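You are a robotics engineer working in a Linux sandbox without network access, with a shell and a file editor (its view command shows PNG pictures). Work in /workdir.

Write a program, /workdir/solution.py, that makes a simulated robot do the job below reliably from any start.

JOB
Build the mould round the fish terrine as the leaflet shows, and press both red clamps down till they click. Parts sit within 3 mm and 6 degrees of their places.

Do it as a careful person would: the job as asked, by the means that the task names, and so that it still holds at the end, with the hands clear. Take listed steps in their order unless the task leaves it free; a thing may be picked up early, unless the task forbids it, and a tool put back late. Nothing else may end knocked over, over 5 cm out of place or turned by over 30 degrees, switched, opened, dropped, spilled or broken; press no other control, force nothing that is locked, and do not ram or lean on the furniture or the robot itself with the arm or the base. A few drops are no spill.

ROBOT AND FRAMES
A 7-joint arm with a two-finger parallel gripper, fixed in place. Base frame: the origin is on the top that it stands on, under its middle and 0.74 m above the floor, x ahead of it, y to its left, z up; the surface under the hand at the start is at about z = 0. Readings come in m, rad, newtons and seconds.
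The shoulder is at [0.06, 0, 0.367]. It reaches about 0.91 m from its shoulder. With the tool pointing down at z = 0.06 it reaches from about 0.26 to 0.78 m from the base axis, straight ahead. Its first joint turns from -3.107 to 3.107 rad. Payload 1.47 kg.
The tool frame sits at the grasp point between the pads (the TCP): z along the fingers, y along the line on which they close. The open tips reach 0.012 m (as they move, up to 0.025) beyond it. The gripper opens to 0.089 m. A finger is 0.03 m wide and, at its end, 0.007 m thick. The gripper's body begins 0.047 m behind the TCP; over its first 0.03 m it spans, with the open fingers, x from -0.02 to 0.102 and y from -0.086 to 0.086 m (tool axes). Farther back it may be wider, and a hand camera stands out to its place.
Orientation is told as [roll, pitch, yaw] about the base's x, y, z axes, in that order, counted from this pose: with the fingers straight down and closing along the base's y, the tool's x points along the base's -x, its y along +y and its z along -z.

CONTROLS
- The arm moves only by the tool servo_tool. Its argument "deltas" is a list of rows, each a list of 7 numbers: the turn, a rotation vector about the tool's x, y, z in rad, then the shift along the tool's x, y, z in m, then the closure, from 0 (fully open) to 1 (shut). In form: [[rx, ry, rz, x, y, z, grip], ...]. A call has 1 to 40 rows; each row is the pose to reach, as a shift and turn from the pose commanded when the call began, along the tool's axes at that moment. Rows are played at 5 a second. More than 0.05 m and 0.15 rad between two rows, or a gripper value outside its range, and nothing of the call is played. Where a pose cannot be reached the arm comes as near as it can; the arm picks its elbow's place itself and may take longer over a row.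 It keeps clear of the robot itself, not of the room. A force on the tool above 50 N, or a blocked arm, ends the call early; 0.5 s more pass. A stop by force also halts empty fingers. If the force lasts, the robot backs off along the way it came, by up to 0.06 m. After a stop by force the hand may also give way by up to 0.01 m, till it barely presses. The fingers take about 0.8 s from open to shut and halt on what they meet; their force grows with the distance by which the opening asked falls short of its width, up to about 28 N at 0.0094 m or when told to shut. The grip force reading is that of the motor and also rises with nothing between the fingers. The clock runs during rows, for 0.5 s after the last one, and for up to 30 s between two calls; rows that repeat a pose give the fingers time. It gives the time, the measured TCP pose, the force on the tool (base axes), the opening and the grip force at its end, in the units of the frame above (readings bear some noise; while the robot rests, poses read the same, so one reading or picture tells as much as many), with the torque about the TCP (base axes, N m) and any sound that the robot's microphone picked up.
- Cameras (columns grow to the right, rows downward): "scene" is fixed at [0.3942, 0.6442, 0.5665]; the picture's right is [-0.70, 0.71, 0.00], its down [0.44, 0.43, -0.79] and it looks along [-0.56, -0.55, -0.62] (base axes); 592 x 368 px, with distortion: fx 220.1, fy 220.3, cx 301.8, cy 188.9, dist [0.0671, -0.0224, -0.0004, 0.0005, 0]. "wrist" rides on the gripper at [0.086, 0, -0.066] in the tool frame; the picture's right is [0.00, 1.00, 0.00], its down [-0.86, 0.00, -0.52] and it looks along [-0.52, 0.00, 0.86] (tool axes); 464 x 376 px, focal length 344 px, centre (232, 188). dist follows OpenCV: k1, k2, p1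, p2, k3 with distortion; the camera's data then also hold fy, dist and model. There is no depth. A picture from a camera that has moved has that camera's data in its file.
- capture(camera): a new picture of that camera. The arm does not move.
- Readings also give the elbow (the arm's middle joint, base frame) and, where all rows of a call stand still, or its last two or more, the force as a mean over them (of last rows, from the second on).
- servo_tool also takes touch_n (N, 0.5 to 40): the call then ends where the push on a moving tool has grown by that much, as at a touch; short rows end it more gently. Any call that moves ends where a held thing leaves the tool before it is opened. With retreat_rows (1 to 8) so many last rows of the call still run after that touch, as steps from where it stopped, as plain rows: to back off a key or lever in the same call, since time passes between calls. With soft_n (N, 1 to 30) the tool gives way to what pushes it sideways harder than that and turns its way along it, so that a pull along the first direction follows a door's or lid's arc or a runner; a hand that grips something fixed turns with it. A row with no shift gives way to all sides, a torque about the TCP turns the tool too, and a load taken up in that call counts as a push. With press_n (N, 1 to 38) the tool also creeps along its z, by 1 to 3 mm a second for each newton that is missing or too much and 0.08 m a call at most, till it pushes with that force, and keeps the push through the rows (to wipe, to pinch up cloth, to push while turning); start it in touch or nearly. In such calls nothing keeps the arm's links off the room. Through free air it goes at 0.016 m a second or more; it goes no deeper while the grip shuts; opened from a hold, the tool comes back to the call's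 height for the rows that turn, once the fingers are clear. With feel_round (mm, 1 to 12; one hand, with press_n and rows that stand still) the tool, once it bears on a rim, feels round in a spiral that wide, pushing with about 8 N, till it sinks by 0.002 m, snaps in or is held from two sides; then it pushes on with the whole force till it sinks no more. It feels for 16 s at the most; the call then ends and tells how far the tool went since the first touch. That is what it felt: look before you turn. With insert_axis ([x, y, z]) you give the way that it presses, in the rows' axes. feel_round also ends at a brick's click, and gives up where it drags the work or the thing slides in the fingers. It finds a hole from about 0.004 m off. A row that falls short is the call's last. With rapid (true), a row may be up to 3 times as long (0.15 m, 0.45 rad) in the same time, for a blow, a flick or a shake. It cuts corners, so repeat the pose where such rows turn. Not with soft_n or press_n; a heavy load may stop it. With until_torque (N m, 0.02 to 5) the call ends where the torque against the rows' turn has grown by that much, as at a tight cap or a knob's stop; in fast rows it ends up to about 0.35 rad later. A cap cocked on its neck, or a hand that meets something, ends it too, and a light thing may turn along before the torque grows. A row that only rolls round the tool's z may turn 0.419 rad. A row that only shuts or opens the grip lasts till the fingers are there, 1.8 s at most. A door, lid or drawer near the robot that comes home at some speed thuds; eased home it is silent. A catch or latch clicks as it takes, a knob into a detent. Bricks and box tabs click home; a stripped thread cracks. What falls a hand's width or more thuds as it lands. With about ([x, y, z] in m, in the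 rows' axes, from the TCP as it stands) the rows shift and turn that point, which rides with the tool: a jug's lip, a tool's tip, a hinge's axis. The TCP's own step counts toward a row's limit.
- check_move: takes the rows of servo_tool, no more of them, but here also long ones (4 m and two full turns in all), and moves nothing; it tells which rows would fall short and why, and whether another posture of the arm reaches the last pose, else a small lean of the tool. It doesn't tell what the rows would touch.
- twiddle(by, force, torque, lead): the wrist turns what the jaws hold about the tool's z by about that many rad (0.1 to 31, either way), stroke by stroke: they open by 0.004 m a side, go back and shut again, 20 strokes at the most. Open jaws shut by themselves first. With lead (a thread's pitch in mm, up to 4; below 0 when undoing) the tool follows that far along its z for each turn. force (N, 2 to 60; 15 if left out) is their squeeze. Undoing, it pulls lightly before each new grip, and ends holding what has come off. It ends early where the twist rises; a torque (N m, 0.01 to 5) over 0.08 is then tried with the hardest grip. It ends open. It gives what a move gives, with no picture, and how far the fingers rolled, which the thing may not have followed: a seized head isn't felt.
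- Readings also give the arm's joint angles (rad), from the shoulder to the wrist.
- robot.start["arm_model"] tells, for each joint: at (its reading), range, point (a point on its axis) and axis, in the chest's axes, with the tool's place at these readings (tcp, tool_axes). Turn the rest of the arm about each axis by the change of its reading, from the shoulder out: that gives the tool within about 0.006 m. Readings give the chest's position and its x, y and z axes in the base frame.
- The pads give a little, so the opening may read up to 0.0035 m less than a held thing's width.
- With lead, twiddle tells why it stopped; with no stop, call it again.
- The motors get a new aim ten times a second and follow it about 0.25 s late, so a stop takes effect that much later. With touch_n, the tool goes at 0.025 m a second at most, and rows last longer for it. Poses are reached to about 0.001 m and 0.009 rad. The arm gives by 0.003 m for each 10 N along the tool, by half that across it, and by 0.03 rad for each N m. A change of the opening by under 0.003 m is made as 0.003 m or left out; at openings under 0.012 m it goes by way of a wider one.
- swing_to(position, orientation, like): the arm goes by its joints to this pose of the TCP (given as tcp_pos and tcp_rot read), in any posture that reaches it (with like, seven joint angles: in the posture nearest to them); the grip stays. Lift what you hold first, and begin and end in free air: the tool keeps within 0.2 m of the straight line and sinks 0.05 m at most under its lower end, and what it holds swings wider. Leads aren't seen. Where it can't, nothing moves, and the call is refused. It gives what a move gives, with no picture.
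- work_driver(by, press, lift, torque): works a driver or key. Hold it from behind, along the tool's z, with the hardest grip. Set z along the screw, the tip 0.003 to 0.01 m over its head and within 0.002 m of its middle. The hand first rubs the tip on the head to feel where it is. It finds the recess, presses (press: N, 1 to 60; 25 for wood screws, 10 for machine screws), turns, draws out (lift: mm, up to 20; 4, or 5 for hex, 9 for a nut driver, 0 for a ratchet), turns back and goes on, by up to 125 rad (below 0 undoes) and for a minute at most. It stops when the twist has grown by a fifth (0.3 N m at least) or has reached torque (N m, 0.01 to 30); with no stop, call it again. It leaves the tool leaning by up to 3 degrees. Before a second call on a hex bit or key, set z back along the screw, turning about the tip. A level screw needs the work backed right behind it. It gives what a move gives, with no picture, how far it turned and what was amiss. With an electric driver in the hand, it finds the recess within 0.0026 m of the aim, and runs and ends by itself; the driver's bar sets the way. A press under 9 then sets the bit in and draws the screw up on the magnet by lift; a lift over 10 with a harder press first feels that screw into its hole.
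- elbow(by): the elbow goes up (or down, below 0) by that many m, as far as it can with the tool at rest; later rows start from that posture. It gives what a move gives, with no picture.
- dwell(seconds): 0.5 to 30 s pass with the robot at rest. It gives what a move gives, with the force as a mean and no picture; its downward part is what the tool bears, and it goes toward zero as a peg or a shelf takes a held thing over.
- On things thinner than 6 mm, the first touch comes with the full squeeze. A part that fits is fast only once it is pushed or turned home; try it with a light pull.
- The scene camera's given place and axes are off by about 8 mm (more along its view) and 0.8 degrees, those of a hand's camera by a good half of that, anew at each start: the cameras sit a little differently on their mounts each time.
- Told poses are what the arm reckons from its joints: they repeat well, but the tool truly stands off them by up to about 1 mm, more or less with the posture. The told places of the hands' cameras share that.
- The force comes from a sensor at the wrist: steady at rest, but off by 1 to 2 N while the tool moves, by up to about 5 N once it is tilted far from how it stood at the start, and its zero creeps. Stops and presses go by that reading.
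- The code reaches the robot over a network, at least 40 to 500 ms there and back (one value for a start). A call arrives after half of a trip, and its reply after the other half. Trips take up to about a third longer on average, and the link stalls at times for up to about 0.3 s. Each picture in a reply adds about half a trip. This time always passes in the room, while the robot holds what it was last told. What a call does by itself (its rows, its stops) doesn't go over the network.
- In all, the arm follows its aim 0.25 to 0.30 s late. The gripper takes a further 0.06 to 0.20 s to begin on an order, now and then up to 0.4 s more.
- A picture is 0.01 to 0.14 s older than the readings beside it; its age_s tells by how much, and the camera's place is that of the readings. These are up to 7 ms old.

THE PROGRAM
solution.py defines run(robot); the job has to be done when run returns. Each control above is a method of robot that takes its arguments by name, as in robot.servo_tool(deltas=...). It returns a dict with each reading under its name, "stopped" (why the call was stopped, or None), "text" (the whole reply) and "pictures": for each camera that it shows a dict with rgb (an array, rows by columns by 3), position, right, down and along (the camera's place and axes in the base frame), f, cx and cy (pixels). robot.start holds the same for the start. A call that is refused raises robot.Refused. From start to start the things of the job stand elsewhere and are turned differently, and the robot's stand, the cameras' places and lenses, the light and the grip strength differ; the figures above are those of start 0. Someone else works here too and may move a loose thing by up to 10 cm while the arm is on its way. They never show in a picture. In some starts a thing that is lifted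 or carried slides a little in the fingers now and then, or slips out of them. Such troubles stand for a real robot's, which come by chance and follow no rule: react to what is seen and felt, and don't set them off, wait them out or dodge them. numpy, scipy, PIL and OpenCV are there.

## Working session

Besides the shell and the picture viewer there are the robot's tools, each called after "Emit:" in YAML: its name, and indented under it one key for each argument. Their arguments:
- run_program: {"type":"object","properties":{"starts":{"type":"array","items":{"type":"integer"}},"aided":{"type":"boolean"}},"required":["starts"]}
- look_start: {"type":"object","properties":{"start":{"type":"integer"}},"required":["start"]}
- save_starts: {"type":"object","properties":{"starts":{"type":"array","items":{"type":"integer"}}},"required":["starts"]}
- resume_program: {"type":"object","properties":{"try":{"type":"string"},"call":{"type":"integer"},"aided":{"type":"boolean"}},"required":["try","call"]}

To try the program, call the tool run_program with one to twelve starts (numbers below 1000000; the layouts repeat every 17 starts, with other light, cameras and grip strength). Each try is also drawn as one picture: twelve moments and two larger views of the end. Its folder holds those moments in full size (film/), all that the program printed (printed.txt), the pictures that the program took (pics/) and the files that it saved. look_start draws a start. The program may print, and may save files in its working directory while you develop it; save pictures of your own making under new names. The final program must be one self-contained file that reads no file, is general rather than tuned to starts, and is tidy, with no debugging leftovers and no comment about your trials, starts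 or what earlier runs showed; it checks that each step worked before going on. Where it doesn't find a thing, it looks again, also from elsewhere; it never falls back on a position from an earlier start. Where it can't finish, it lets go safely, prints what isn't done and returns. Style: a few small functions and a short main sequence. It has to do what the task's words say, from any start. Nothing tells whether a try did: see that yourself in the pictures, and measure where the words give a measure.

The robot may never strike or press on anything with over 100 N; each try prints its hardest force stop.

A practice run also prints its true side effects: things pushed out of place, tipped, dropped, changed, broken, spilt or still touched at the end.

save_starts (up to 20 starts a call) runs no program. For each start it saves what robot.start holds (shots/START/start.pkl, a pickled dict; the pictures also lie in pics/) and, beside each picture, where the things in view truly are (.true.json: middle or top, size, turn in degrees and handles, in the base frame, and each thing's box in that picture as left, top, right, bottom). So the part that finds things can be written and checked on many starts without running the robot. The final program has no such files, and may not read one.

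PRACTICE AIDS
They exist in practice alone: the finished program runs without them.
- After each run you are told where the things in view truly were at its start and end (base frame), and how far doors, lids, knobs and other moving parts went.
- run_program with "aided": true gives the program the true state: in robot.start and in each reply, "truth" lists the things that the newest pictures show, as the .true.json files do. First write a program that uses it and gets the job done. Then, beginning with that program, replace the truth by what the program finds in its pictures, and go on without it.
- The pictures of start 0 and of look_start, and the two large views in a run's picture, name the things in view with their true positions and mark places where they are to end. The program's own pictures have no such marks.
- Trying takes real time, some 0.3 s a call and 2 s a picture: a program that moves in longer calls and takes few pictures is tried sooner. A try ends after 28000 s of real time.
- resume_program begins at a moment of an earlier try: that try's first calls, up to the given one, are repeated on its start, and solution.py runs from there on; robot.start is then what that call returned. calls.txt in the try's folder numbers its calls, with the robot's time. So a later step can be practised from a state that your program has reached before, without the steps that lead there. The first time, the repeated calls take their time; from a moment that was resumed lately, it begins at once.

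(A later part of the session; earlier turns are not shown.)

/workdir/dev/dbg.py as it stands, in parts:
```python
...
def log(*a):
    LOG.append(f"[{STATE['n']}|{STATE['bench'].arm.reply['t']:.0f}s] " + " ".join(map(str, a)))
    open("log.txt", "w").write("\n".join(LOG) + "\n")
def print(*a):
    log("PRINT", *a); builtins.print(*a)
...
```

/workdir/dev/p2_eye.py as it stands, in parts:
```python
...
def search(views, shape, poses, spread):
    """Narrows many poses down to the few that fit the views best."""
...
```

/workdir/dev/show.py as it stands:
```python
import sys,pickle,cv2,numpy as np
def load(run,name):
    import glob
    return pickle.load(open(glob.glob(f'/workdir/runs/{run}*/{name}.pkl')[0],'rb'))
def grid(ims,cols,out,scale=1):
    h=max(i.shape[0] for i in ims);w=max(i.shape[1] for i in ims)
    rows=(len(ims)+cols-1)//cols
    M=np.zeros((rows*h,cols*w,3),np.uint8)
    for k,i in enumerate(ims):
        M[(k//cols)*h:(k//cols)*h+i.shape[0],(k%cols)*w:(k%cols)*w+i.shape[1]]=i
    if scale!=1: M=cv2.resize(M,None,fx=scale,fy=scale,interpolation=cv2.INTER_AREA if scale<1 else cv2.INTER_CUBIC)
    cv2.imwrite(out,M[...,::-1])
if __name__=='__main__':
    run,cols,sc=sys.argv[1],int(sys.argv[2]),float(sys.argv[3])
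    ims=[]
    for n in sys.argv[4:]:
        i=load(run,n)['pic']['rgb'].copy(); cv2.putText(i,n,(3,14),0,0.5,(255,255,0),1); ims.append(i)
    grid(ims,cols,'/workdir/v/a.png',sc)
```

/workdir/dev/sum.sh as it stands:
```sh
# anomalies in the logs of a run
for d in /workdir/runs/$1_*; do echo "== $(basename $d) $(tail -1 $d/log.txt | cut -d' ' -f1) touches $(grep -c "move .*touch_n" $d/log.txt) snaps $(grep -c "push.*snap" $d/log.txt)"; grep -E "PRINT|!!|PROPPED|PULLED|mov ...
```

```bash
cd /workdir && sh dev/sum.sh 046 150; grep -n -E "base|clamp|PRINT|move" runs/046_start66/log.txt | cut -c1-190 | tail -90
```

```text
== 046_start54 [98|770s] touches 20 snaps 2
[29|148s] PULLED [0.044  0.0003]
[98|770s]   move False {} [-0.0008 -0.0025 -0.0079] 0.0  None
== 046_start57 [97|627s] touches 19 snaps 1
[29|117s] PULLED [ 0.0319 -0.0303]
[91|593s]   move False {} [-0.0035  0.0006 -0.0074] 0.0  None
[97|627s]   move False {} [-0.0025  0.0013 -0.0077] 0.0  None
== 046_start66 [181|1166s] touches 45 snaps 2
[28|127s] !! BASE DOUBT err [1.8 4.2 0. ] 0.6 tilt 0.0/0
[28|127s] PRINT the base is not where it was; trying again
[45|235s] !! BASE DOUBT err [1.9 4.2 0. ] 0.6 tilt 0.0/0
[45|235s] PRINT the base is not where it was; trying again
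[62|340s] !! BASE DOUBT err [1.7 4.2 0. ] 0.6 tilt 0.0/0
[64|355s] !! NOT SEATED terrine [-0.0001  0.0021 -0.      0.      0.     -0.0001] err [2.7 1.1 0. ] -0.6 tilt 0.0/0
[116|774s] PRINT the clamp did not go in; trying again
[138|899s] PRINT the clamp did not go in; trying again
[157|1017s]   move False {} [ 0.0259  0.0024 -0.0243] 0.0255  None
== 046_start83 [224|1503s] touches 52 snaps 1
[30|158s] !! NOT SEATED terrine [ 0.0018 -0.0008  0.      0.      0.     -0.0053] err [-0.4 -0.5  0. ] 0.1 tilt 0.0/0
[54|394s]   move False {} [ 0.0877  0.02   -0.0003] 0.0 row 7: the held thing left the tool; th thud
[54|394s] PRINT the end plate slipped out; trying again
[69|492s]   move False {} [ 0.1486  0.0654 -0.0002] 0.0 row 8: the held thing left the tool; th thud
[69|492s] PRINT the end plate slipped out; trying again
[96|639s]   move False {'speed': 0.06} [ 0.0003 -0.0003 -0.0459] 0.0053 row 6: the held thing left the tool; th None
[96|639s] PRINT the end plate slipped out; trying again
[123|804s] PROPPED end plate
[157|1010s] !! DRAGGED [0.03 0.  ]
[172|1115s] PROPPED end plate
[203|1349s]   move False {} [ 0.0272  0.0007 -0.0288] 0.026  None
== 046_start85 [91|739s] touches 18 snaps 2
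== 046_start86 [124|878s] touches 19 snaps 2
[44|214s]   move False {'speed': 0.06} [ 0.0003  0.0008 -0.0001] 0.0499 row 12: the held thing left the tool; t None
[44|214s] PRINT the terrine slipped out; trying again
[118|837s]   move False {} [-0.0019  0.0012 -0.0082] 0.0  None
[124|878s]   move False {} [-0.0023  0.002  -0.0091] 0.0  None
265:[133|874s]     fit clamp 1 0.5 [0.2569 0.0246 0.0485] 0.635 0.004
266:[133|874s]     fit clamp 1 0.5 [0.2569 0.0245 0.0486] 0.635 0.004
268:[133|874s]   base err [ 0.  -0.7  0. ] 0.7 tilt 0.0/0
269:[133|877s]   move False {'touch_n': 8} [-0.0001 -0.0006  0.0109] 0.0139 row 2: the force on the tool changed by None
270:[134|878s]     fit clamp 1 0.5 [0.2581 0.0253 0.0479] 0.644 0.004
271:[134|878s]     fit clamp 1 0.5 [0.2581 0.0253 0.0479] 0.644 0.004
273:[134|878s]   base err [ 0.  -0.7  0. ] 0.7 tilt 0.0/0
274:[134|882s]   move False {'touch_n': 8} [ 0.0007 -0.      0.0111] 0.0139 row 2: the force on the tool changed by None
275:[135|882s]     fit clamp 1 0.57 [0.2571 0.0254 0.0493] 0.646 0.004
276:[135|882s]     fit clamp 1 0.55 [0.2572 0.0254 0.0494] 0.646 0.004
278:[135|882s]   base err [ 0.  -0.7  0. ] 0.7 tilt 0.0/0
279:[135|886s]   move False {'touch_n': 8} [-0.0016 -0.      0.0093] 0.0139 row 2: the force on the tool changed by None
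280:[136|887s]     fit clamp 1 0.55 [0.2577 0.0264 0.0485] 0.635 0.0
281:[136|887s]     fit clamp 1 0.56 [0.2577 0.0264 0.0484] 0.635 0.0
283:[136|887s]   base err [ 0.  -0.7  0. ] 0.7 tilt 0.0/0
284:[136|890s]   move False {'touch_n': 8} [0.0008 0.0013 0.011 ] 0.0139 row 2: the force on the tool changed by None
285:[137|891s]     fit clamp 1 0.57 [0.2591 0.0225 0.0474] 0.635 0.0
286:[137|891s]     fit clamp 1 0.57 [0.2591 0.0226 0.0474] 0.635 0.0
288:[137|891s]   base err [ 0.  -0.7  0. ] 0.7 tilt 0.0/0
289:[137|895s]   move False {'touch_n': 8} [ 0.0001 -0.0001  0.0109] 0.0139 row 2: the force on the tool changed by None
290:[138|896s]     fit clamp 1 0.56 [0.2591 0.0257 0.0483] 0.642 0.0
291:[138|896s]     fit clamp 1 0.57 [0.2592 0.0257 0.0483] 0.642 0.0
293:[138|896s]   base err [ 0.  -0.7  0. ] 0.7 tilt 0.0/0
294:[138|899s]   move False {'touch_n': 8} [-0.0001 -0.0005  0.0105] 0.0139 row 2: the force on the tool changed by None
295:[138|899s] PRINT the clamp did not go in; trying again
296:[138|912s]   move True {'touch_n': 3} [-0.0006 -0.      0.0004] 0.0139  None
297:[144|938s]   base err [-0.1 -0.8  0. ] 0.7 tilt 0.0/0
298:[144|938s] located base err [-0.1 -0.8  0. ] 0.7 tilt 0.0/0
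299:[150|956s]     fit clamp 6 0.68 [ 0.2638 -0.3213  0.004 ] 0.786 0.0
300:[150|956s]     fit clamp 6 0.76 [ 0.2666 -0.3244  0.0032] 0.786 0.047
301:[150|956s] seek clamp err [-0.3 -0.1 -0.5] 0.1 tilt 0.0/2
303:[152|977s]     fit clamp 2 0.64 [ 0.2277 -0.2821  0.004 ] 0.788 0.0
304:[152|977s]     fit clamp 2 0.7 [ 0.2274 -0.2819  0.0051] 0.787 0.009
305:[152|977s]     fit clamp 2 0.7 [ 0.2274 -0.2819  0.0051] 0.788 0.009
306:[153|984s]     fit clamp 1 0.81 [ 0.228  -0.2829  0.004 ] 0.79 0.0
307:[153|984s] approach clamp err [ 1.5  3.  -0.5] 0.3 tilt 0.0/0 standing [0.    0.    0.072] tool z [ 0.11  0.11 -0.99] [-0.9  0.4 -0.3  2.2 -2.7 -0.7 -2.3]
308:[153|987s]   move True {'touch_n': 4} [-0.      0.0004  0.0001] 0.04  None
311:[154|997s]     fit clamp 1 0.6 [0.2575 0.0244 0.1339] 0.644 0.003
312:[154|997s]     fit clamp 1 0.6 [0.2576 0.0243 0.1339] 0.644 0.003
314:[154|997s]   base err [-0.1 -0.8  0. ] 0.7 tilt 0.0/0
315:[155|1000s]     fit clamp 1 0.47 [0.2575 0.0246 0.0485] 0.642 0.004
316:[155|1000s]     fit clamp 1 0.48 [0.2575 0.0246 0.0485] 0.642 0.004
318:[155|1000s]   base err [-0.1 -0.8  0. ] 0.7 tilt 0.0/0
319:[155|1004s]   move False {'touch_n': 8} [-0.0008  0.0002  0.0094] 0.0139 row 2: the force on the tool changed by None
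320:[156|1005s]     fit clamp 1 0.54 [0.2585 0.0244 0.0492] 0.639 0.004
321:[156|1005s]     fit clamp 1 0.54 [0.2585 0.0244 0.0492] 0.639 0.004
323:[156|1005s]   base err [-0.1 -0.8  0. ] 0.7 tilt 0.0/0
324:[156|1008s]   move False {'touch_n': 8} [ 0.0013 -0.0003  0.0095] 0.0139 row 2: the force on the tool changed by None
325:[157|1009s]     fit clamp 1 0.57 [0.2575 0.0244 0.0485] 0.639 0.004
326:[157|1009s]     fit clamp 1 0.57 [0.2575 0.0244 0.0485] 0.639 0.004
328:[157|1009s]   base err [-0.1 -0.8  0. ] 0.7 tilt 0.0/0
329:[157|1013s]   move False {'touch_n': 8} [-0.0018 -0.0003  0.0068] 0.0139 row 3: the force on the tool changed by None
331:[157|1017s]   move False {} [ 0.0259  0.0024 -0.0243] 0.0255  None
332:[159|1023s]     fit clamp 2 0.69 [0.253 0.026 0.018] 0.64 0.0
333:[159|1023s]     fit clamp 2 0.69 [0.2536 0.0247 0.0179] 0.639 0.017
334:[159|1023s]     fit clamp 2 0.69 [0.2536 0.0247 0.0179] 0.639 0.017
335:[159|1023s]   base err [3.8 1.9 0. ] 0.3 tilt 0.0/0
336:[159|1023s] SEATED clamp [-0.0006  0.0001  0.      0.      0.      0.007 ] err [-2.6  3.2  0.5] 0.7 tilt 0.0/0
338:[161|1042s]     fit clamp 2 0.47 [ 0.263  -0.3203  0.004 ] 0.783 0.0
339:[161|1042s]     fit clamp 2 0.64 [ 0.2662 -0.3229  0.0027] 0.786 0.053
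340:[161|1042s]     fit clamp 2 0.64 [ 0.2664 -0.323   0.0027] 0.786 0.055
341:[162|1049s]     fit clamp 1 0.74 [ 0.2659 -0.3227  0.0027] 0.784 0.053
342:[162|1049s] approach clamp err [-0.3 -0.2 -1.9] 0.1 tilt 3.0/2 standing [0.    0.    0.072] tool z [-0.06 -0.14 -0.99] [-0.2  0.1 -0.7  2.6 -0.2  0.5 -1.5]
343:[162|1052s]   move True {'touch_n': 4} [ 0.0002  0.0005 -0.0002] 0.04  None
346:[163|1062s]     fit clamp 1 0.77 [ 0.3125 -0.0533  0.1374] 0.637 0.005
348:[163|1062s]   base err [3.8 1.9 0. ] 0.3 tilt 0.0/0
349:[164|1065s]     fit clamp 1 0.74 [ 0.3121 -0.0535  0.0476] 0.637 0.003
351:[164|1065s]   base err [3.8 1.9 0. ] 0.3 tilt 0.0/0
352:[164|1068s]   move False {'touch_n': 8} [-0.0006 -0.      0.0087] 0.0139 row 2: the force on the tool changed by None
353:[165|1070s]     fit clamp 1 0.72 [ 0.3136 -0.0547  0.048 ] 0.636 0.005
354:[165|1070s]     fit clamp 1 0.74 [ 0.3136 -0.0547  0.048 ] 0.636 0.005
356:[165|1070s]   base err [3.8 1.9 0. ] 0.3 tilt 0.0/0
357:[165|1073s]   move False {'touch_n': 8} [0.0004 0.0004 0.0081] 0.0139 row 2: the force on the tool changed by None
358:[166|1074s]     fit clamp 1 0.76 [ 0.313  -0.0536  0.0483] 0.628 0.004
360:[166|1074s]   base err [3.8 1.9 0. ] 0.3 tilt 0.0/0
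361:[166|1077s]   move False {'touch_n': 8} [ 0.0008 -0.0001  0.0081] 0.0139 row 3: the force on the tool changed by None
362:[167|1078s]     fit clamp 1 0.74 [ 0.3117 -0.0526  0.0482] 0.628 0.004
364:[167|1078s]   base err [3.8 1.9 0. ] 0.3 tilt 0.0/0
365:[167|1081s]   move True {'touch_n': 8} [0.0013 0.0002 0.0005] 0.0139  None
367:[169|1092s]     fit clamp 2 0.59 [ 0.3169 -0.0558  0.018 ] 0.635 0.0
368:[169|1092s]     fit clamp 2 0.7 [ 0.3159 -0.0558  0.0161] 0.638 0.005
369:[169|1092s]     fit clamp 2 0.7 [ 0.3162 -0.056   0.0161] 0.638 0.001
370:[169|1092s]   base err [ 0.2 -0.2  0. ] 0.7 tilt 0.0/0
371:[169|1092s] SEATED clamp [-0.0006  0.0003 -0.0019  0.0005  0.0004 -0.0027] err [ 0.2 -0.1 -1.4] 0.6 tilt 0.0/0
372:[175|1112s]   base err [-0.2 -0.8  0. ] 0.7 tilt 0.0/0
373:[175|1112s] located base err [-0.2 -0.8  0. ] 0.7 tilt 0.0/0
375:[175|1126s]   move False {'touch_n': 3} [-0.0009  0.0004  0.0038] 0.0 row 2: the force on the tool changed by None
378:[181|1152s]   base err [-0.1 -0.9  0. ] 0.7 tilt 0.0/0
379:[181|1152s] located base err [-0.1 -0.9  0. ] 0.7 tilt 0.0/0
381:[181|1161s]   move False {'touch_n': 3} [-0.     -0.0001  0.0037] 0.0 row 2: the force on the tool changed by None
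```

```bash
cd /workdir && sed -n 1,125p runs/046_start66/log.txt | grep -v "fit " | cut -c1-200; echo ....; sed -n 195,262p runs/046_start66/log.txt | grep -v "fit " | cut -c1-200
```

```text
[6|14s] seek mould base err [ 1.  -2.9  0. ] 0.3 tilt 0.0/0
[12|38s] seek mould base err [0.4 0.  0. ] -0.3 tilt 0.0/0
[17|49s] seek terrine err [ 1.3 -1.9  0. ] -0.1 tilt 0.0/0
[17|49s] seek pressing board err [ 1.4 -1.7  0. ] 0.2 tilt 0.0/0
[17|49s] seek clamp err [ 2.9  0.  -0.5] 0.5 tilt 0.0/3
[17|49s] seek clamp err [ 2.   1.1 -0.5] 0.6 tilt 0.0/3
[17|49s] seek tray err [ 0.3 -1.5  0. ] -0.1 tilt 0.0/0
[17|49s] seek drainer err [ 0.4 -1.5  0. ] 0.1 tilt 0.0/0
[23|78s] seek end plate err [-1.  -0.6  0. ] 0.1 tilt 0.0/0
[23|78s] seek end plate err [-0.5 -0.7  0. ] -0.2 tilt 0.0/0
[23|78s] seek long plate err [-0.  -1.4 -0. ] 0.1 tilt 0.0/0
[23|78s] seek long plate err [ 0.2 -1.2 -0. ] 0.1 tilt 0.0/0
[23|78s] mount [ 0.001  -0.0037  0.0059 -0.0004  0.0019 -0.0091] base [ 0.2871 -0.0161] 2.211
[23|84s]   ways [2.2 2.4 3.6] 2.4
[26|106s] approach terrine err [ 3.1 -0.2  0. ] -0.3 tilt 0.0/0 standing [0.    0.    0.016] tool z [ 0.21  0.21 -0.96] [-1.   0.5 -0.8  2.6 -2.2 -0.7 -0.2]
[26|109s]   move True {'touch_n': 4} [0.     0.0002 0.0002] 0.0661  None
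[26|116s] picked 0.0519 [0.3, -0.1, -4.2]
[27|123s]   in hand [-0.0014  0.0009  0.0015  0.     -0.0051 -0.    ] err [1.3 2.5 1.5] 0.5 tilt 0.2/0
[27|123s]   base err [1.8 4.2 0. ] 0.6 tilt 0.0/0
[28|127s]   in hand [-0.0011  0.0004  0.0007 -0.     -0.0105 -0.    ] err [1.6 1.5 1.1] 0.5 tilt 0.5/0
[28|127s] !! BASE DOUBT err [1.8 4.2 0. ] 0.6 tilt 0.0/0
[28|127s] PRINT the base is not where it was; trying again
[28|140s]   move False {'touch_n': 3} [0.     0.001  0.0001] 0.0519 row 8: the force on the tool changed by None
[34|167s]   base err [-0.1 -0.7  0. ] 0.7 tilt 0.0/0
[34|167s] located base err [-0.1 -0.7  0. ] 0.7 tilt 0.0/0
[40|186s] seek terrine err [ 0.1 -2.   0. ] 0.5 tilt 0.0/0
[40|193s]   ways [2.2 2.4 3.6] 2.8
[43|215s] approach terrine err [ 2.7 -0.5  0. ] -0.4 tilt 0.0/0 standing [0.    0.    0.016] tool z [ 0.21  0.21 -0.96] [-1.   0.5 -0.8  2.6 -2.2 -0.7 -0.2]
[43|218s]   move True {'touch_n': 4} [-0.0002  0.0002  0.0002] 0.0661  None
[43|225s] picked 0.0519 [0.1, 0.0, -4.0]
[44|231s]   in hand [-0.0005  0.0011  0.0006 -0.     -0.0163 -0.    ] err [2.  1.8 1.1] -0.4 tilt 0.9/0
[44|231s]   base err [1.9 4.2 0. ] 0.6 tilt 0.0/0
[45|235s]   in hand [-0.0014  0.0006  0.0012  0.      0.0038 -0.    ] err [1.2 1.7 1.3] 0.5 tilt 1.1/1
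[45|235s] !! BASE DOUBT err [1.9 4.2 0. ] 0.6 tilt 0.0/0
[45|235s] PRINT the base is not where it was; trying again
[45|248s]   move False {'touch_n': 3} [0.0007 0.0002 0.0004] 0.0519 row 8: the force on the tool changed by None
[51|273s]   base err [-0.1 -0.7  0. ] 0.7 tilt 0.0/0
[51|273s] located base err [-0.1 -0.7  0. ] 0.7 tilt 0.0/0
[57|291s] seek terrine err [ 0. -1.  0.] 1.0 tilt 0.0/0
[57|299s]   ways [2.2 2.4 3.6] 2.5
[60|320s] approach terrine err [ 2.5 -0.4  0. ] -0.5 tilt 0.0/0 standing [0.    0.    0.016] tool z [ 0.21  0.21 -0.96] [-1.   0.5 -0.8  2.6 -2.2 -0.7 -0.2]
[60|323s]   move True {'touch_n': 4} [ 0.0002  0.0001 -0.0001] 0.0661  None
[60|330s] picked 0.0519 [-0.2, 0.0, -4.0]
[61|336s]   in hand [-0.0011  0.0007  0.001   0.     -0.0149  0.    ] err [1.9 2.4 0.4] -0.1 tilt 0.7/0
[61|336s]   base err [1.7 4.2 0. ] 0.6 tilt 0.0/0
[62|340s]   in hand [-0.0012  0.0006  0.0007 -0.     -0.0143 -0.    ] err [1.4 1.7 1.2] -0.3 tilt 0.3/1
[62|340s] !! BASE DOUBT err [1.7 4.2 0. ] 0.6 tilt 0.0/0
[62|344s]   move False {'touch_n': 3.0} [-0.0006  0.0006  0.0047] 0.0519 row 3: the force on the tool changed by None
[62|347s] put
[64|355s]   base err [3.8 2.  0. ] 0.5 tilt 0.0/0
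[64|355s] !! NOT SEATED terrine [-0.0001  0.0021 -0.      0.      0.     -0.0001] err [2.7 1.1 0. ] -0.6 tilt 0.0/0
[64|360s]   ways [1.4 1.7 2. ] 1.3
[66|374s]   base err [-0.5  0.6  0. ] 0.6 tilt 0.0/0
[67|381s] approach terrine err [0.6 0.4 0. ] 0.2 tilt 0.0/0 standing [0.    0.    0.016] tool z [-0.18  0.24 -0.96] [-0.2 -0.1 -0.1  2.9  0.3  0.6  0.4]
[67|384s]   move True {'touch_n': 4} [-0.0003 -0.0002 -0.0001] 0.0661  None
[67|390s] picked 0.0519 [-0.4, -0.3, -4.1]
[68|393s]   in hand [ 0.0001 -0.0001  0.0005  0.     -0.0228 -0.    ] err [0.3 0.5 0.1] -0.3 tilt 1.3/1
[68|393s]   base err [-0.5  0.6  0. ] 0.6 tilt 0.0/0
[69|398s]   in hand [ 0.0002 -0.0001 -0.0002  0.     -0.0149  0.    ] err [0.4 1.  0.6] -0.3 tilt 0.5/1
[69|398s]   base err [-0.5  0.6  0. ] 0.6 tilt 0.0/0
[69|401s]   move False {'touch_n': 3.0} [0.0005 0.0001 0.0043] 0.0519 row 3: the force on the tool changed by None
[69|405s] put
[71|412s]   base err [-0.5  0.5  0. ] 0.6 tilt 0.0/0
[71|412s] SEATED terrine [ 0.     -0.0005  0.      0.      0.      0.0077] err [0.1 0.8 0. ] -0.0 tilt 0.0/0
[71|418s]   ways [1.9 2.2 2.4] 2.7
[74|439s] approach long plate err [-0.3 -0.6  0. ] 0.2 tilt 0.0/0 standing [0.    0.    0.046] tool z [-0.21 -0.21 -0.96] [-0.   0.7  0.2  1.6 -0.3  1.1 -0.4]
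[74|442s]   move True {'touch_n': 4} [-0.0006 -0.0002  0.0002] 0.0304  None
[74|444s]   shut 0.0041 [0.0, -0.5, 0.2]
[74|448s] picked 0.0041 [0.3, -0.2, -1.1]
[75|453s]   in hand [ 0.  0.  0. -0.  0.  0.] err [-0.9 -0.3 -0.5] -0.2 tilt 0.3/0
[75|453s]   base err [-0.1 -0.7  0. ] 0.7 tilt 0.0/0
[76|456s]   in hand [-0.  0.  0. -0. -0. -0.] err [-0.7 -0.2 -1.1] -0.2 tilt 0.2/0
[76|456s]   base err [-0.  -0.1  0. ] 0.6 tilt 0.0/0
[76|461s]   move True {'touch_n': 3.0} [ 0.     -0.     -0.0003] 0.0041  None
[76|464s] put
[78|472s]   base err [-0.4  0.   0. ] 0.6 tilt 0.0/0
[78|472s] SEATED long plate [-0.0012 -0.0001  0.      0.      0.      0.0024] err [0.3 0.2 0. ] 0.7 tilt 0.0/0
[78|478s]   ways [1.2 1.7 1.7] 3.8
....
[104|692s]   in hand [ 0.0008  0.0002  0.0025 -0.0168  0.     -0.0012] err [3.8 2.6 2. ] -0.1 tilt 0.3/1
[104|692s]   base err [3.9 1.9 0. ] 0.2 tilt 0.0/0
[104|696s]   move False {'touch_n': 3.0} [-0.0001  0.0004  0.006 ] 0.0235 row 3: the force on the tool changed by None
[104|700s] put
[106|708s]   base err [6.1 1.2 0. ] 0.8 tilt 0.0/0
[106|708s] SEATED pressing board [-0.0011 -0.0019  0.      0.      0.     -0.0055] err [ 4.9 -0.7  0. ] 0.5 tilt 0.0/0
[106|712s]   ways [3.2 3.3 3.8] 1.4
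[109|732s] approach clamp err [1.5 2.8 0.6] 0.2 tilt 3.6/4 standing [0.    0.    0.072] tool z [ 0.15  0.07 -0.99] [-0.9  0.4 -0.4  2.2 -2.7 -0.7 -2.4]
[109|735s]   move True {'touch_n': 4} [-0.0008  0.0004  0.0004] 0.0397  None
[109|737s]   shut 0.0139 [0.3, -0.5, 0.0]
[109|741s] picked 0.0139 [0.4, -0.4, -0.7]
[110|746s]   in hand [-0.     -0.0003  0.0002 -0.     -0.      0.    ] err [-2.2  2.8  0.7] 0.0 tilt 0.1/0
[110|746s]   base err [6.1 1.2 0. ] 0.8 tilt 0.0/0
[111|749s]   in hand [ 0.     -0.0004  0.0001  0.      0.      0.    ] err [-3.   2.6  0.1] 0.0 tilt 0.0/0
[111|749s]   base err [6.1 1.2 0. ] 0.8 tilt 0.0/0
[111|752s]   move False {'touch_n': 8} [-0.      0.0002  0.0105] 0.0139 row 2: the force on the tool changed by None
[112|753s]   in hand [-0.     -0.0007 -0.0002  0.      0.     -0.    ] err [-2.4  2.4 -0.2] -0.4 tilt 0.0/0
[112|753s]   base err [6.1 1.2 0. ] 0.8 tilt 0.0/0
[112|756s]   move False {'touch_n': 8} [-0.0001 -0.0002  0.0106] 0.0139 row 2: the force on the tool changed by None
[113|758s]   in hand [ 0.     -0.0007 -0.0005  0.      0.     -0.    ] err [-2.4  2.1 -0.4] 0.6 tilt 0.0/1
[113|758s]   base err [6.1 1.2 0. ] 0.8 tilt 0.0/0
[113|761s]   move False {'touch_n': 8} [-0.0003 -0.0005  0.0107] 0.0139 row 2: the force on the tool changed by None
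[114|762s]   in hand [ 0.     -0.0008 -0.001   0.      0.     -0.    ] err [-2.7  2.5 -1.1] -0.4 tilt 0.0/0
[114|762s]   base err [6.1 1.2 0. ] 0.8 tilt 0.0/0
[114|765s]   move False {'touch_n': 8} [ 0.0008 -0.0001  0.0094] 0.0139 row 2: the force on the tool changed by None
[115|766s]   in hand [ 0.     -0.0003 -0.0001  0.      0.     -0.    ] err [-2.4  2.4  0.5] 0.1 tilt 0.1/1
[115|766s]   base err [6.1 1.2 0. ] 0.8 tilt 0.0/0
[115|770s]   move False {'touch_n': 8} [0.0004 0.0001 0.0107] 0.0139 row 2: the force on the tool changed by None
[116|771s]   in hand [-0.     -0.0006 -0.0001  0.     -0.     -0.    ] err [-2.8  2.6  0.5] 0.6 tilt 0.1/0
[116|771s]   base err [6.1 1.2 0. ] 0.8 tilt 0.0/0
[116|774s]   move False {'touch_n': 8} [-0.0006  0.0003  0.0108] 0.0139 row 2: the force on the tool changed by None
[116|774s] PRINT the clamp did not go in; trying again
[116|786s]   move False {'touch_n': 3} [-0.0003 -0.0003  0.0001] 0.0139 row 8: the force on the tool changed by None
[122|812s]   base err [ 0.  -0.7  0. ] 0.7 tilt 0.0/0
[122|812s] located base err [ 0.  -0.7  0. ] 0.7 tilt 0.0/0
[128|831s] seek clamp err [ 1.  -1.3 -0.5] 0.2 tilt 0.0/0
[128|836s]   ways [2.8 3.  3.1] 1.4
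[131|857s] approach clamp err [0.6 2.4 0.9] 0.3 tilt 3.9/5 standing [0.    0.    0.072] tool z [ 0.16  0.06 -0.99] [-1.   0.5 -0.2  1.9 -2.8 -0.8 -2.2]
[131|860s]   move True {'touch_n': 4} [ 0.0002 -0.      0.0003] 0.0397  None
[131|862s]   shut 0.0139 [0.3, -0.3, 0.3]
[131|866s] picked 0.0139 [0.1, -0.4, -0.4]
```

```bash
cd /workdir && cat dev/t_base2.py; cat dev/pics.py
```

```text
import sys; sys.path.insert(0,'/workdir/dev')
from data import *
exec(open('/workdir/dev/p3_job.py').read())
from multiprocessing import Pool
import time
def job(r):
    rng=np.random.default_rng(1); out=[]
    S=shots(r); groups=[]
    for i,d in enumerate(S):
        kind=d['name'].split('_')[1]
        if d['name'].endswith('put') and d['opening']<0.06 and d['tool'][2,3]<0.26:
            t=truths(d,kind)
            if t: groups.append(('put '+kind,[d],[(SH[kind],min(t,key=lambda p:norm(p[:2,3]-d['tool'][:2,3])+abs(p[2,3]-d['tool'][2,3]+.06)))]))
    groups.append(('round',S[-6:],[]))
    for tag,ds,extra in groups:
        vs=[view(d) for d in ds]; base=ds[0]['base']
        for k in range(3):
            a,dist=rng.uniform(0,6.28),[0,0.005,rng.uniform(0.02,0.1)][k]
            B=Bench.__new__(Bench); B.mount=ds[0]['mount']; B.built=[]; B.loose=[(BYNAME[n],p) for n,p in ds[0]['things']]
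            B.base=b=shift(dist*np.cos(a),dist*np.sin(a))@base
            t=time.process_time(); ok=B.track_base(vs,*extra); t=time.process_time()-t
            if k==0: ref=B.base
            out.append((r,ds[0]['name'],tag,k,ok,B.base is b,1e3*norm((B.base-(ref if k else base))[:2,3]),t))
    return out
if __name__=='__main__':
    R=[x for o in Pool(6).map(job,runs('041_*')+runs('044_*')) for x in o]
    for tag in sorted({x[2] for x in R}):
        for k in range(3):
            A=np.array([x[4:] for x in R if x[2]==tag and x[3]==k],float); seen=(A[:,0]>0)&(A[:,1]==0)
            print(tag,k,len(A),'alarm',int((A[:,0]==0).sum()),'blind',int((A[:,0]*A[:,1]).sum()),'tracked',seen.sum(),np.percentile(A[seen,2],(50,90,100)).round(1) if seen.any() else '',A[:,3].max().round(2))
    print([(x[0],x[1],round(x[6],1)) for x in R if x[3]==0 and (x[6]>2 or not x[4])])
import sys; sys.path.insert(0,'/workdir/dev')
from data import *
cols,sc=int(sys.argv[1]),float(sys.argv[2]); ims=[]
for a in sys.argv[3:]:
    run,ns=a.split(':')
    for n in ns.split(','):
        d=shot(run,int(n)); i=d['pic']['rgb'].copy(); cv2.putText(i,run[4:]+' '+d['name'],(3,14),0,0.5,(255,255,0),1); ims.append(i)
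grid(ims,cols,'/workdir/v/a.png',sc)
```

```bash
cd /workdir && OMP_NUM_THREADS=1 python dev/pics.py 3 1.0 046_start66:27,28,103,104,110,111 && head -c 1500 runs/046_start66/calls.txt; python - <<'E'
import pickle,glob
f=glob.glob('/workdir/shots/*/start.pkl')[0]
s=pickle.load(open(f,'rb'))
print(s['arm_model']['range'])
E
```

```text
1 1.4 s servo_tool
2 2.6 s swing_to
3 2.7 s capture
4 4.8 s swing_to
5 5.0 s capture
6 7.1 s swing_to
7 7.2 s capture
8 9.4 s swing_to
9 9.7 s capture
10 11.8 s swing_to
11 11.9 s capture
12 14.1 s swing_to
13 14.2 s capture
14 26.4 s swing_to
15 26.5 s capture
16 28.6 s swing_to
17 28.7 s capture
18 30.9 s swing_to
19 31.0 s capture
20 33.2 s swing_to
21 33.3 s capture
22 35.5 s swing_to
23 35.6 s capture
24 37.7 s swing_to
25 37.8 s capture
26 41.2 s swing_to
27 41.3 s capture
28 43.2 s swing_to
29 43.3 s capture
30 45.2 s swing_to
31 45.3 s capture
32 47.2 s swing_to
33 47.3 s capture
34 49.2 s swing_to
35 49.3 s capture
36 64.1 s servo_tool
37 66.2 s swing_to
38 66.3 s capture
39 68.5 s swing_to
40 68.6 s capture
41 70.8 s swing_to
42 70.9 s capture
43 73.1 s swing_to
44 73.2 s capture
45 75.4 s swing_to
46 75.5 s capture
47 77.6 s swing_to
48 77.7 s capture
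49 84.5 s servo_tool
50 87.0 s check_move
51 87.1 s check_move
52 92.0 s swing_to
53 94.4 s servo_tool
54 96.3 s servo_tool
55 96.4 s capture
56 100.0 s servo_tool
57 100.1 s capture
58 102.3 s servo_tool
59 104.5 s servo_tool
60 106.0 s servo_tool
61 106.1 s capture
62 109.1 s servo_tool
63 111.4 s servo_tool
64 114.4 s servo_tool
65 116.5 s servo_tool
66 121.0 s servo_tool
67 122.6 s servo_tool
68 122.8 s capture
69 124.8 s servo_tool
70 126.7 s servo_tool
71 126.8 s capture
72 129.0 s servo_tool
73 133.4 s servo_tool
74 139.9 s servo_tool
75 141.5 s servo_tool
76 143.0 s servo_tool
77 144.7 s servo_tool
78 146.3 s [[-3.05433, 3.05433], [-2.02458, 2.05949], [-3.05433, 3.05433], [-0.05236, 3.15905], [-3.05433, 3.05433], [-1.65806, 3.10669], [-3.05433, 3.05433]]
```

View /workdir/v/a.png

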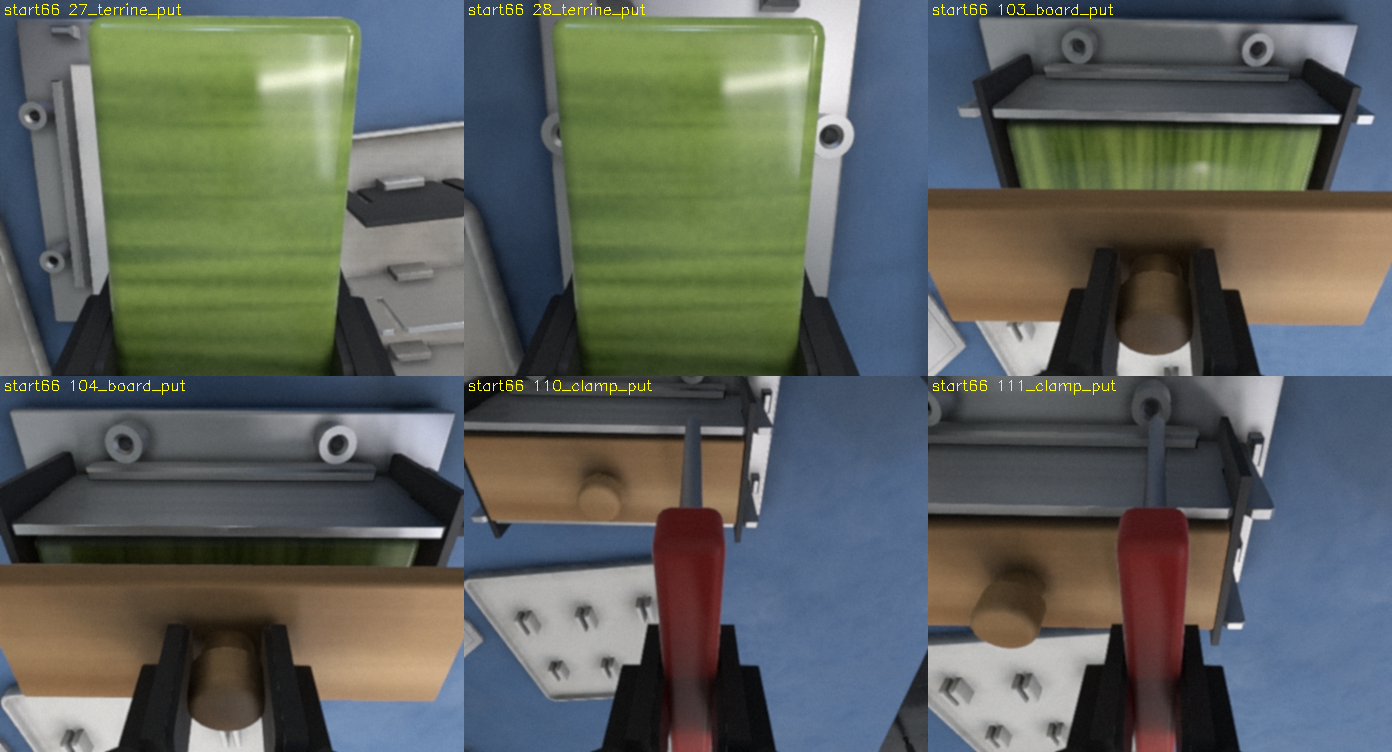

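```bash
cd /workdir && cat > dev/t_q5.py <<'E'
import glob,re,numpy as np,sys
R=[]
for f in sorted(glob.glob('/workdir/runs/04[0-9]_*/log.txt')+glob.glob('/workdir/runs/03[5-9]_*/log.txt')):
    for l in open(f):
        m=re.search(r'approach (.*?) err \[(.*?)\].*standing.*tool z \[.*?\] \[(.*?)\]',l)
        if m:
            e=np.array(m[2].split(),float); q=np.array(m[3].split(),float)
            R.append((f.split('/')[-2],m[1],np.hypot(e[0],e[1]),q))
for lo,hi in ((0,.4),(.4,.8),(.8,1.2),(1.2,1.6),(1.6,2.0),(2.0,3.2)):
    A=[r for r in R if lo<=abs(r[3][4])<hi]
    if A: print(lo,hi,len(A),np.percentile([r[2] for r in A],(50,90,100)).round(1), sorted({int(r[0].split('start')[1])%17 for r in A}))
for r in R:
    if abs(r[3][4])>1.6: print(r[0],r[1],round(r[2],1),r[3])
E
python dev/t_q5.py | cut -c1-150 | head -70; cat dev/data.py
```

```text
0 0.4 374 [  0.7   1.4 245.4] [0, 1, 2, 3, 4, 5, 6, 7, 8, 9, 10, 11, 12, 13, 14, 15, 16]
0.4 0.8 48 [  0.6   1.  228.4] [0, 3, 5, 6, 7, 8, 9, 10, 11, 12, 14, 15, 16]
2.0 3.2 93 [0.8 2.7 3.9] [0, 1, 2, 3, 4, 5, 6, 7, 8, 10, 11, 12, 13, 14, 15, 16]
036_start19 pressing board 0.8 [-2.   0.6  1.   2.4  2.2 -0.6  1.2]
036_start22 end plate 0.8 [-0.2  1.   0.8  1.6  2.3 -1.1  0.2]
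036_start22 pressing board 1.3 [-1.7  0.6  0.8  2.3  2.4 -0.7  0.6]
036_start22 clamp 0.1 [-1.1  0.5 -0.2  2.1 -2.6 -0.8 -2.5]
036_start25 terrine 1.4 [-0.5  0.4  0.6  2.6  2.3 -0.6  0.1]
036_start25 pressing board 0.4 [ 0.2  0.7 -1.   2.4 -2.3 -0.8 -0.7]
036_start27 pressing board 1.0 [ 0.4  0.6 -1.1  2.5 -2.2 -0.6 -0.7]
036_start28 pressing board 0.6 [-0.5  0.6 -1.   2.4 -2.2 -0.7 -0.8]
036_start29 pressing board 0.3 [-0.6  0.6 -0.9  2.4 -2.2 -0.6 -0.6]
036_start30 terrine 1.2 [-0.7  0.4  0.5  2.7  2.2 -0.5 -0.1]
036_start30 pressing board 1.3 [-0.1  0.6 -1.   2.4 -2.2 -0.6 -1. ]
036_start31 pressing board 1.3 [ 0.4  0.5 -1.   2.5 -2.2 -0.6 -0.6]
036_start32 terrine 0.0 [-1.   0.5 -0.8  2.6 -2.2 -0.7 -0.2]
036_start32 end plate 0.4 [-0.1  1.   0.7  1.6  2.4 -1.2  0.1]
036_start32 pressing board 0.6 [-0.3  0.5 -1.   2.5 -2.3 -0.5 -1.3]
036_start32 clamp 0.2 [-1.   0.5 -0.2  1.9 -2.8 -0.8 -2.2]
037_start1 pressing board 0.3 [-0.5  0.6 -1.   2.4 -2.2 -0.7 -0.7]
037_start1 pressing board 0.6 [-0.3  0.5 -1.1  2.6 -2.2 -0.5 -0.8]
037_start7 terrine 0.6 [-0.9  0.4 -0.2  2.6  2.7 -0.4 -0.6]
037_start7 pressing board 0.8 [-0.8  0.6 -1.   2.4 -2.2 -0.6 -1. ]
037_start8 terrine 0.5 [-0.5  0.4  0.6  2.6  2.3 -0.6  0.1]
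038_start10 pressing board 0.8 [ 0.4  0.5 -1.1  2.5 -2.2 -0.6 -0.7]
038_start10 pressing board 0.3 [ 0.4  0.5 -1.1  2.5 -2.2 -0.6 -0.8]
038_start12 pressing board 0.9 [-0.6  0.6 -0.9  2.4 -2.2 -0.6 -0.6]
038_start12 pressing board 0.5 [-0.6  0.6 -0.9  2.3 -2.3 -0.6 -0.6]
038_start7 terrine 0.6 [-0.8  0.4 -0.2  2.6  2.7 -0.4 -0.6]
038_start7 pressing board 0.9 [-0.8  0.6 -1.   2.4 -2.2 -0.6 -1. ]
038_start7 pressing board 0.8 [-0.8  0.6 -1.   2.4 -2.2 -0.6 -1. ]
038_start8 terrine 0.5 [-0.5  0.4  0.6  2.6  2.3 -0.6  0.1]
038_start8 terrine 0.8 [-0.5  0.4  0.6  2.6  2.3 -0.6  0.1]
038_start8 pressing board 0.8 [ 0.2  0.7 -1.   2.4 -2.3 -0.8 -0.7]
041_start51 terrine 0.7 [-0.9  0.5 -0.9  2.6 -2.2 -0.7 -0.3]
041_start51 pressing board 0.9 [-1.7  0.6  0.8  2.3  2.4 -0.7  0.5]
041_start51 clamp 0.6 [-1.6  0.6  0.8  2.   2.6 -0.8  1.8]
041_start52 pressing board 0.8 [-0.5  0.6 -1.   2.4 -2.2 -0.7 -0.7]
041_start53 pressing board 0.5 [-2.   0.6  0.9  2.4  2.2 -0.6  1.2]
041_start54 pressing board 0.4 [ 0.8  0.5 -0.6  2.4 -2.6 -0.6 -0.2]
041_start55 terrine 0.8 [-0.6  0.4  0.8  2.7  2.2 -0.6  0.3]
041_start55 terrine 1.0 [-0.7  0.4  0.8  2.7  2.3 -0.6  0.3]
041_start55 pressing board 2.4 [ 0.3  0.4 -1.1  2.7 -2.2 -0.5 -0.9]
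041_start56 end plate 0.4 [-0.2  1.   0.8  1.6  2.3 -1.1  0.2]
041_start56 pressing board 0.6 [-1.6  0.6  0.8  2.3  2.5 -0.7  0.5]
041_start56 clamp 0.1 [-1.1  0.5 -0.2  2.1 -2.6 -0.8 -2.5]
041_start57 end plate 0.5 [-0.1  0.9  0.8  1.6  2.4 -1.   0. ]
041_start57 pressing board 0.3 [-1.5  0.6  0.8  2.2  2.5 -0.7  0.5]
041_start58 terrine 0.9 [-1.1  0.4  0.   2.6  2.5 -0.4 -0.4]
041_start58 pressing board 0.1 [-0.8  0.6 -1.   2.4 -2.2 -0.6 -1. ]
041_start59 terrine 0.5 [-0.5  0.4  0.6  2.6  2.3 -0.6  0.1]
041_start59 pressing board 1.3 [ 0.2  0.7 -1.   2.4 -2.3 -0.8 -0.7]
041_start61 pressing board 0.2 [ 0.4  0.5 -1.1  2.5 -2.2 -0.6 -0.7]
041_start62 pressing board 1.0 [-0.5  0.6 -1.   2.4 -2.2 -0.7 -0.8]
044_start66 terrine 3.1 [-1.   0.5 -0.8  2.6 -2.2 -0.7 -0.2]
044_start66 terrine 2.2 [-1.   0.5 -0.8  2.6 -2.2 -0.7 -0.2]
044_start66 terrine 2.3 [-1.   0.5 -0.8  2.6 -2.2 -0.7 -0.2]
044_start66 pressing board 3.9 [-0.3  0.5 -1.   2.5 -2.3 -0.5 -1.3]
044_start66 pressing board 2.9 [-0.3  0.5 -1.   2.5 -2.3 -0.5 -1.2]
044_start66 pressing board 3.4 [-0.3  0.5 -1.   2.5 -2.3 -0.5 -1.2]
044_start66 clamp 3.7 [-0.9  0.4 -0.3  2.2 -2.8 -0.7 -2.3]
044_start66 clamp 2.7 [-0.9  0.5 -0.3  2.  -2.8 -0.8 -2.2]
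044_start70 pressing board 1.1 [-2.   0.6  1.   2.4  2.2 -0.6  1.2]
044_start75 terrine 0.6 [-1.3  0.4  0.3  2.6  2.3 -0.5 -0.2]
044_start75 pressing board 0.9 [-0.8  0.6 -1.   2.4 -2.2 -0.6 -1. ]
044_start76 terrine 0.5 [-0.5  0.4  0.6  2.6  2.3 -0.6  0.1]
044_start76 pressing board 0.4 [ 0.2  0.7 -1.   2.4 -2.3 -0.8 -0.7]
044_start78 pressing board 0.9 [ 0.4  0.5 -1.1  2.5 -2.2 -0.6 -0.7]
044_start79 pressing board 1.3 [-0.5  0.6 -1.   2.4 -2.2 -0.7 -0.8]
044_start80 pressing board 0.9 [-0.6  0.6 -0.9  2.3 -2.3 -0.6 -0.6]
import glob,pickle,os,sys,numpy as np,cv2
sys.path.insert(0,'/workdir/dev')
from p1_arm import *
NAMES = dict(base="mould base", terrine="fish terrine", long="long side plate", end="end plate", board="pressing board", clamp="bridge clamp", tray="terrine tray",drainer="plate drainer")
def shots(run,pat=''):
    out=[]
    for f in sorted(glob.glob(f'/workdir/runs/{run}/*{pat}*.pkl'),key=lambda f:int(os.path.basename(f).split('_')[0])):
        d=pickle.load(open(f,'rb'));d['name']=os.path.basename(f)[:-4];out.append(d)
    return out
def truths(d,kind):
    out=[]
    for t in d['truth']:
        if t['name']==NAMES[kind] and 'size' in t:
            p=shift(*t["centre"]) @ turn(z=np.radians(t["yaw"] + 90 * (kind == "clamp"))) @ shift(z=-t["size"][2] / 2)
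            if all(norm(p[:3,3]-o[:3,3])>1e-3 for o in out): out.append(p)
    return out
def runs(pat): return sorted([os.path.basename(r) for r in glob.glob(f'/workdir/runs/{pat}')],key=lambda r:(r[:3],int(r.split('start')[1])))
exec(open('/workdir/dev/p2_eye.py').read())
np.set_printoptions(precision=4,suppress=True,linewidth=200)
SH=dict(base=BASE,terrine=TERRINE,long=LONG_PLATE,end=END_PLATE,board=BOARD,clamp=CLAMP,tray=TRAY,drainer=DRAINER)
def view(d,mount=np.eye(4),covers=()): return View(d['pic'],finger_covers(d['tool'],d['opening'])).set_up(mount,covers)
def draw(v,items,scale=2,reach=2):
    im=v.rgb.copy(); im[v.depth<5]=im[v.depth<5]*0.85+[25,0,25]
    im=cv2.resize(im.clip(0,255).astype(np.uint8),None,fx=scale,fy=scale,interpolation=cv2.INTER_CUBIC)
    for shape,pose in items:
        e,found,n,c=v.match(shape,pose,reach);at=v.pixels(v.outline(e,pose)[0])
        for a,f,cc in zip(at,found,c):
            ok=norm(a-f)<1.2 and cc>8
            cv2.circle(im,tuple(np.int32(((a+.5)*scale-.5)*16)),16,(0,255,0) if ok else (255,0,255),-1,cv2.LINE_AA,4)
    return im
from show import grid

def err(T,P):
    o=offset(T,P)
    if abs(o[5])>1.6 or norm(o[3:])>1.6:o=offset(T,P@turn(z=np.pi))
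    return o
BYNAME={s.name:s for s in SH.values()}
def dview(d,extra=(),things=True):
    return view(d,d['mount'],[b for n,p in d['things']*things for b in BYNAME[n].covers(p)]+list(extra))
def one(run,n): return shots(run,f'{n:02d}_')[0] if False else [d for d in shots(run) if int(d['name'].split('_')[0])==n][0]
def shot(run,n):
    f=glob.glob(f'/workdir/runs/{run}/{n:02d}_*.pkl')[0];d=pickle.load(open(f,'rb'));d['name']=os.path.basename(f)[:-4];return d
```

```bash
cd /workdir && ls dev; ls shots | head -30; nproc
```

```text
build.sh
clampstat.py
col.py
data.py
dbg.py
drop.sh
edit.py
fallen.py
final_042.py
fit0.py
judge.py
k1.py
k2.py
k3.py
lay.py
lay2.py
lib0.py
m1.py
m2.py
m3.py
mounts.pkl
offs.py
offs2.py
p1_041.py
p1_arm.py
p2_033.py
p2_036.py
p2_041.py
p2_eye.py
p2_old.py
p3_033.py
p3_036.py
p3_041.py
p3_job.py
p3_old.py
pics.py
pics2.py
resume.py
show.py
slidestat.py
sum.sh
t1.py
t10.py
t11.py
t12.py
t13.py
t14.py
t2.py
t3.py
t4.py
t5.py
t6.py
t7.py
t8.py
t9.py
t_base.py
t_base2.py
t_chk.py
t_inhand.py
t_lean.py
t_ov.py
t_q5.py
t_z.py
where.py
x0.npy
x1.npy
x2.py
x4.py
x_drop.py
x_job1.py
x_job2.py
x_job3.py
x_move.py
0
1
10
11
12
13
14
15
16
17
18
19
2
20
21
22
23
24
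25
26
27
28
29
3
30
31
32
33
4
5
2
```

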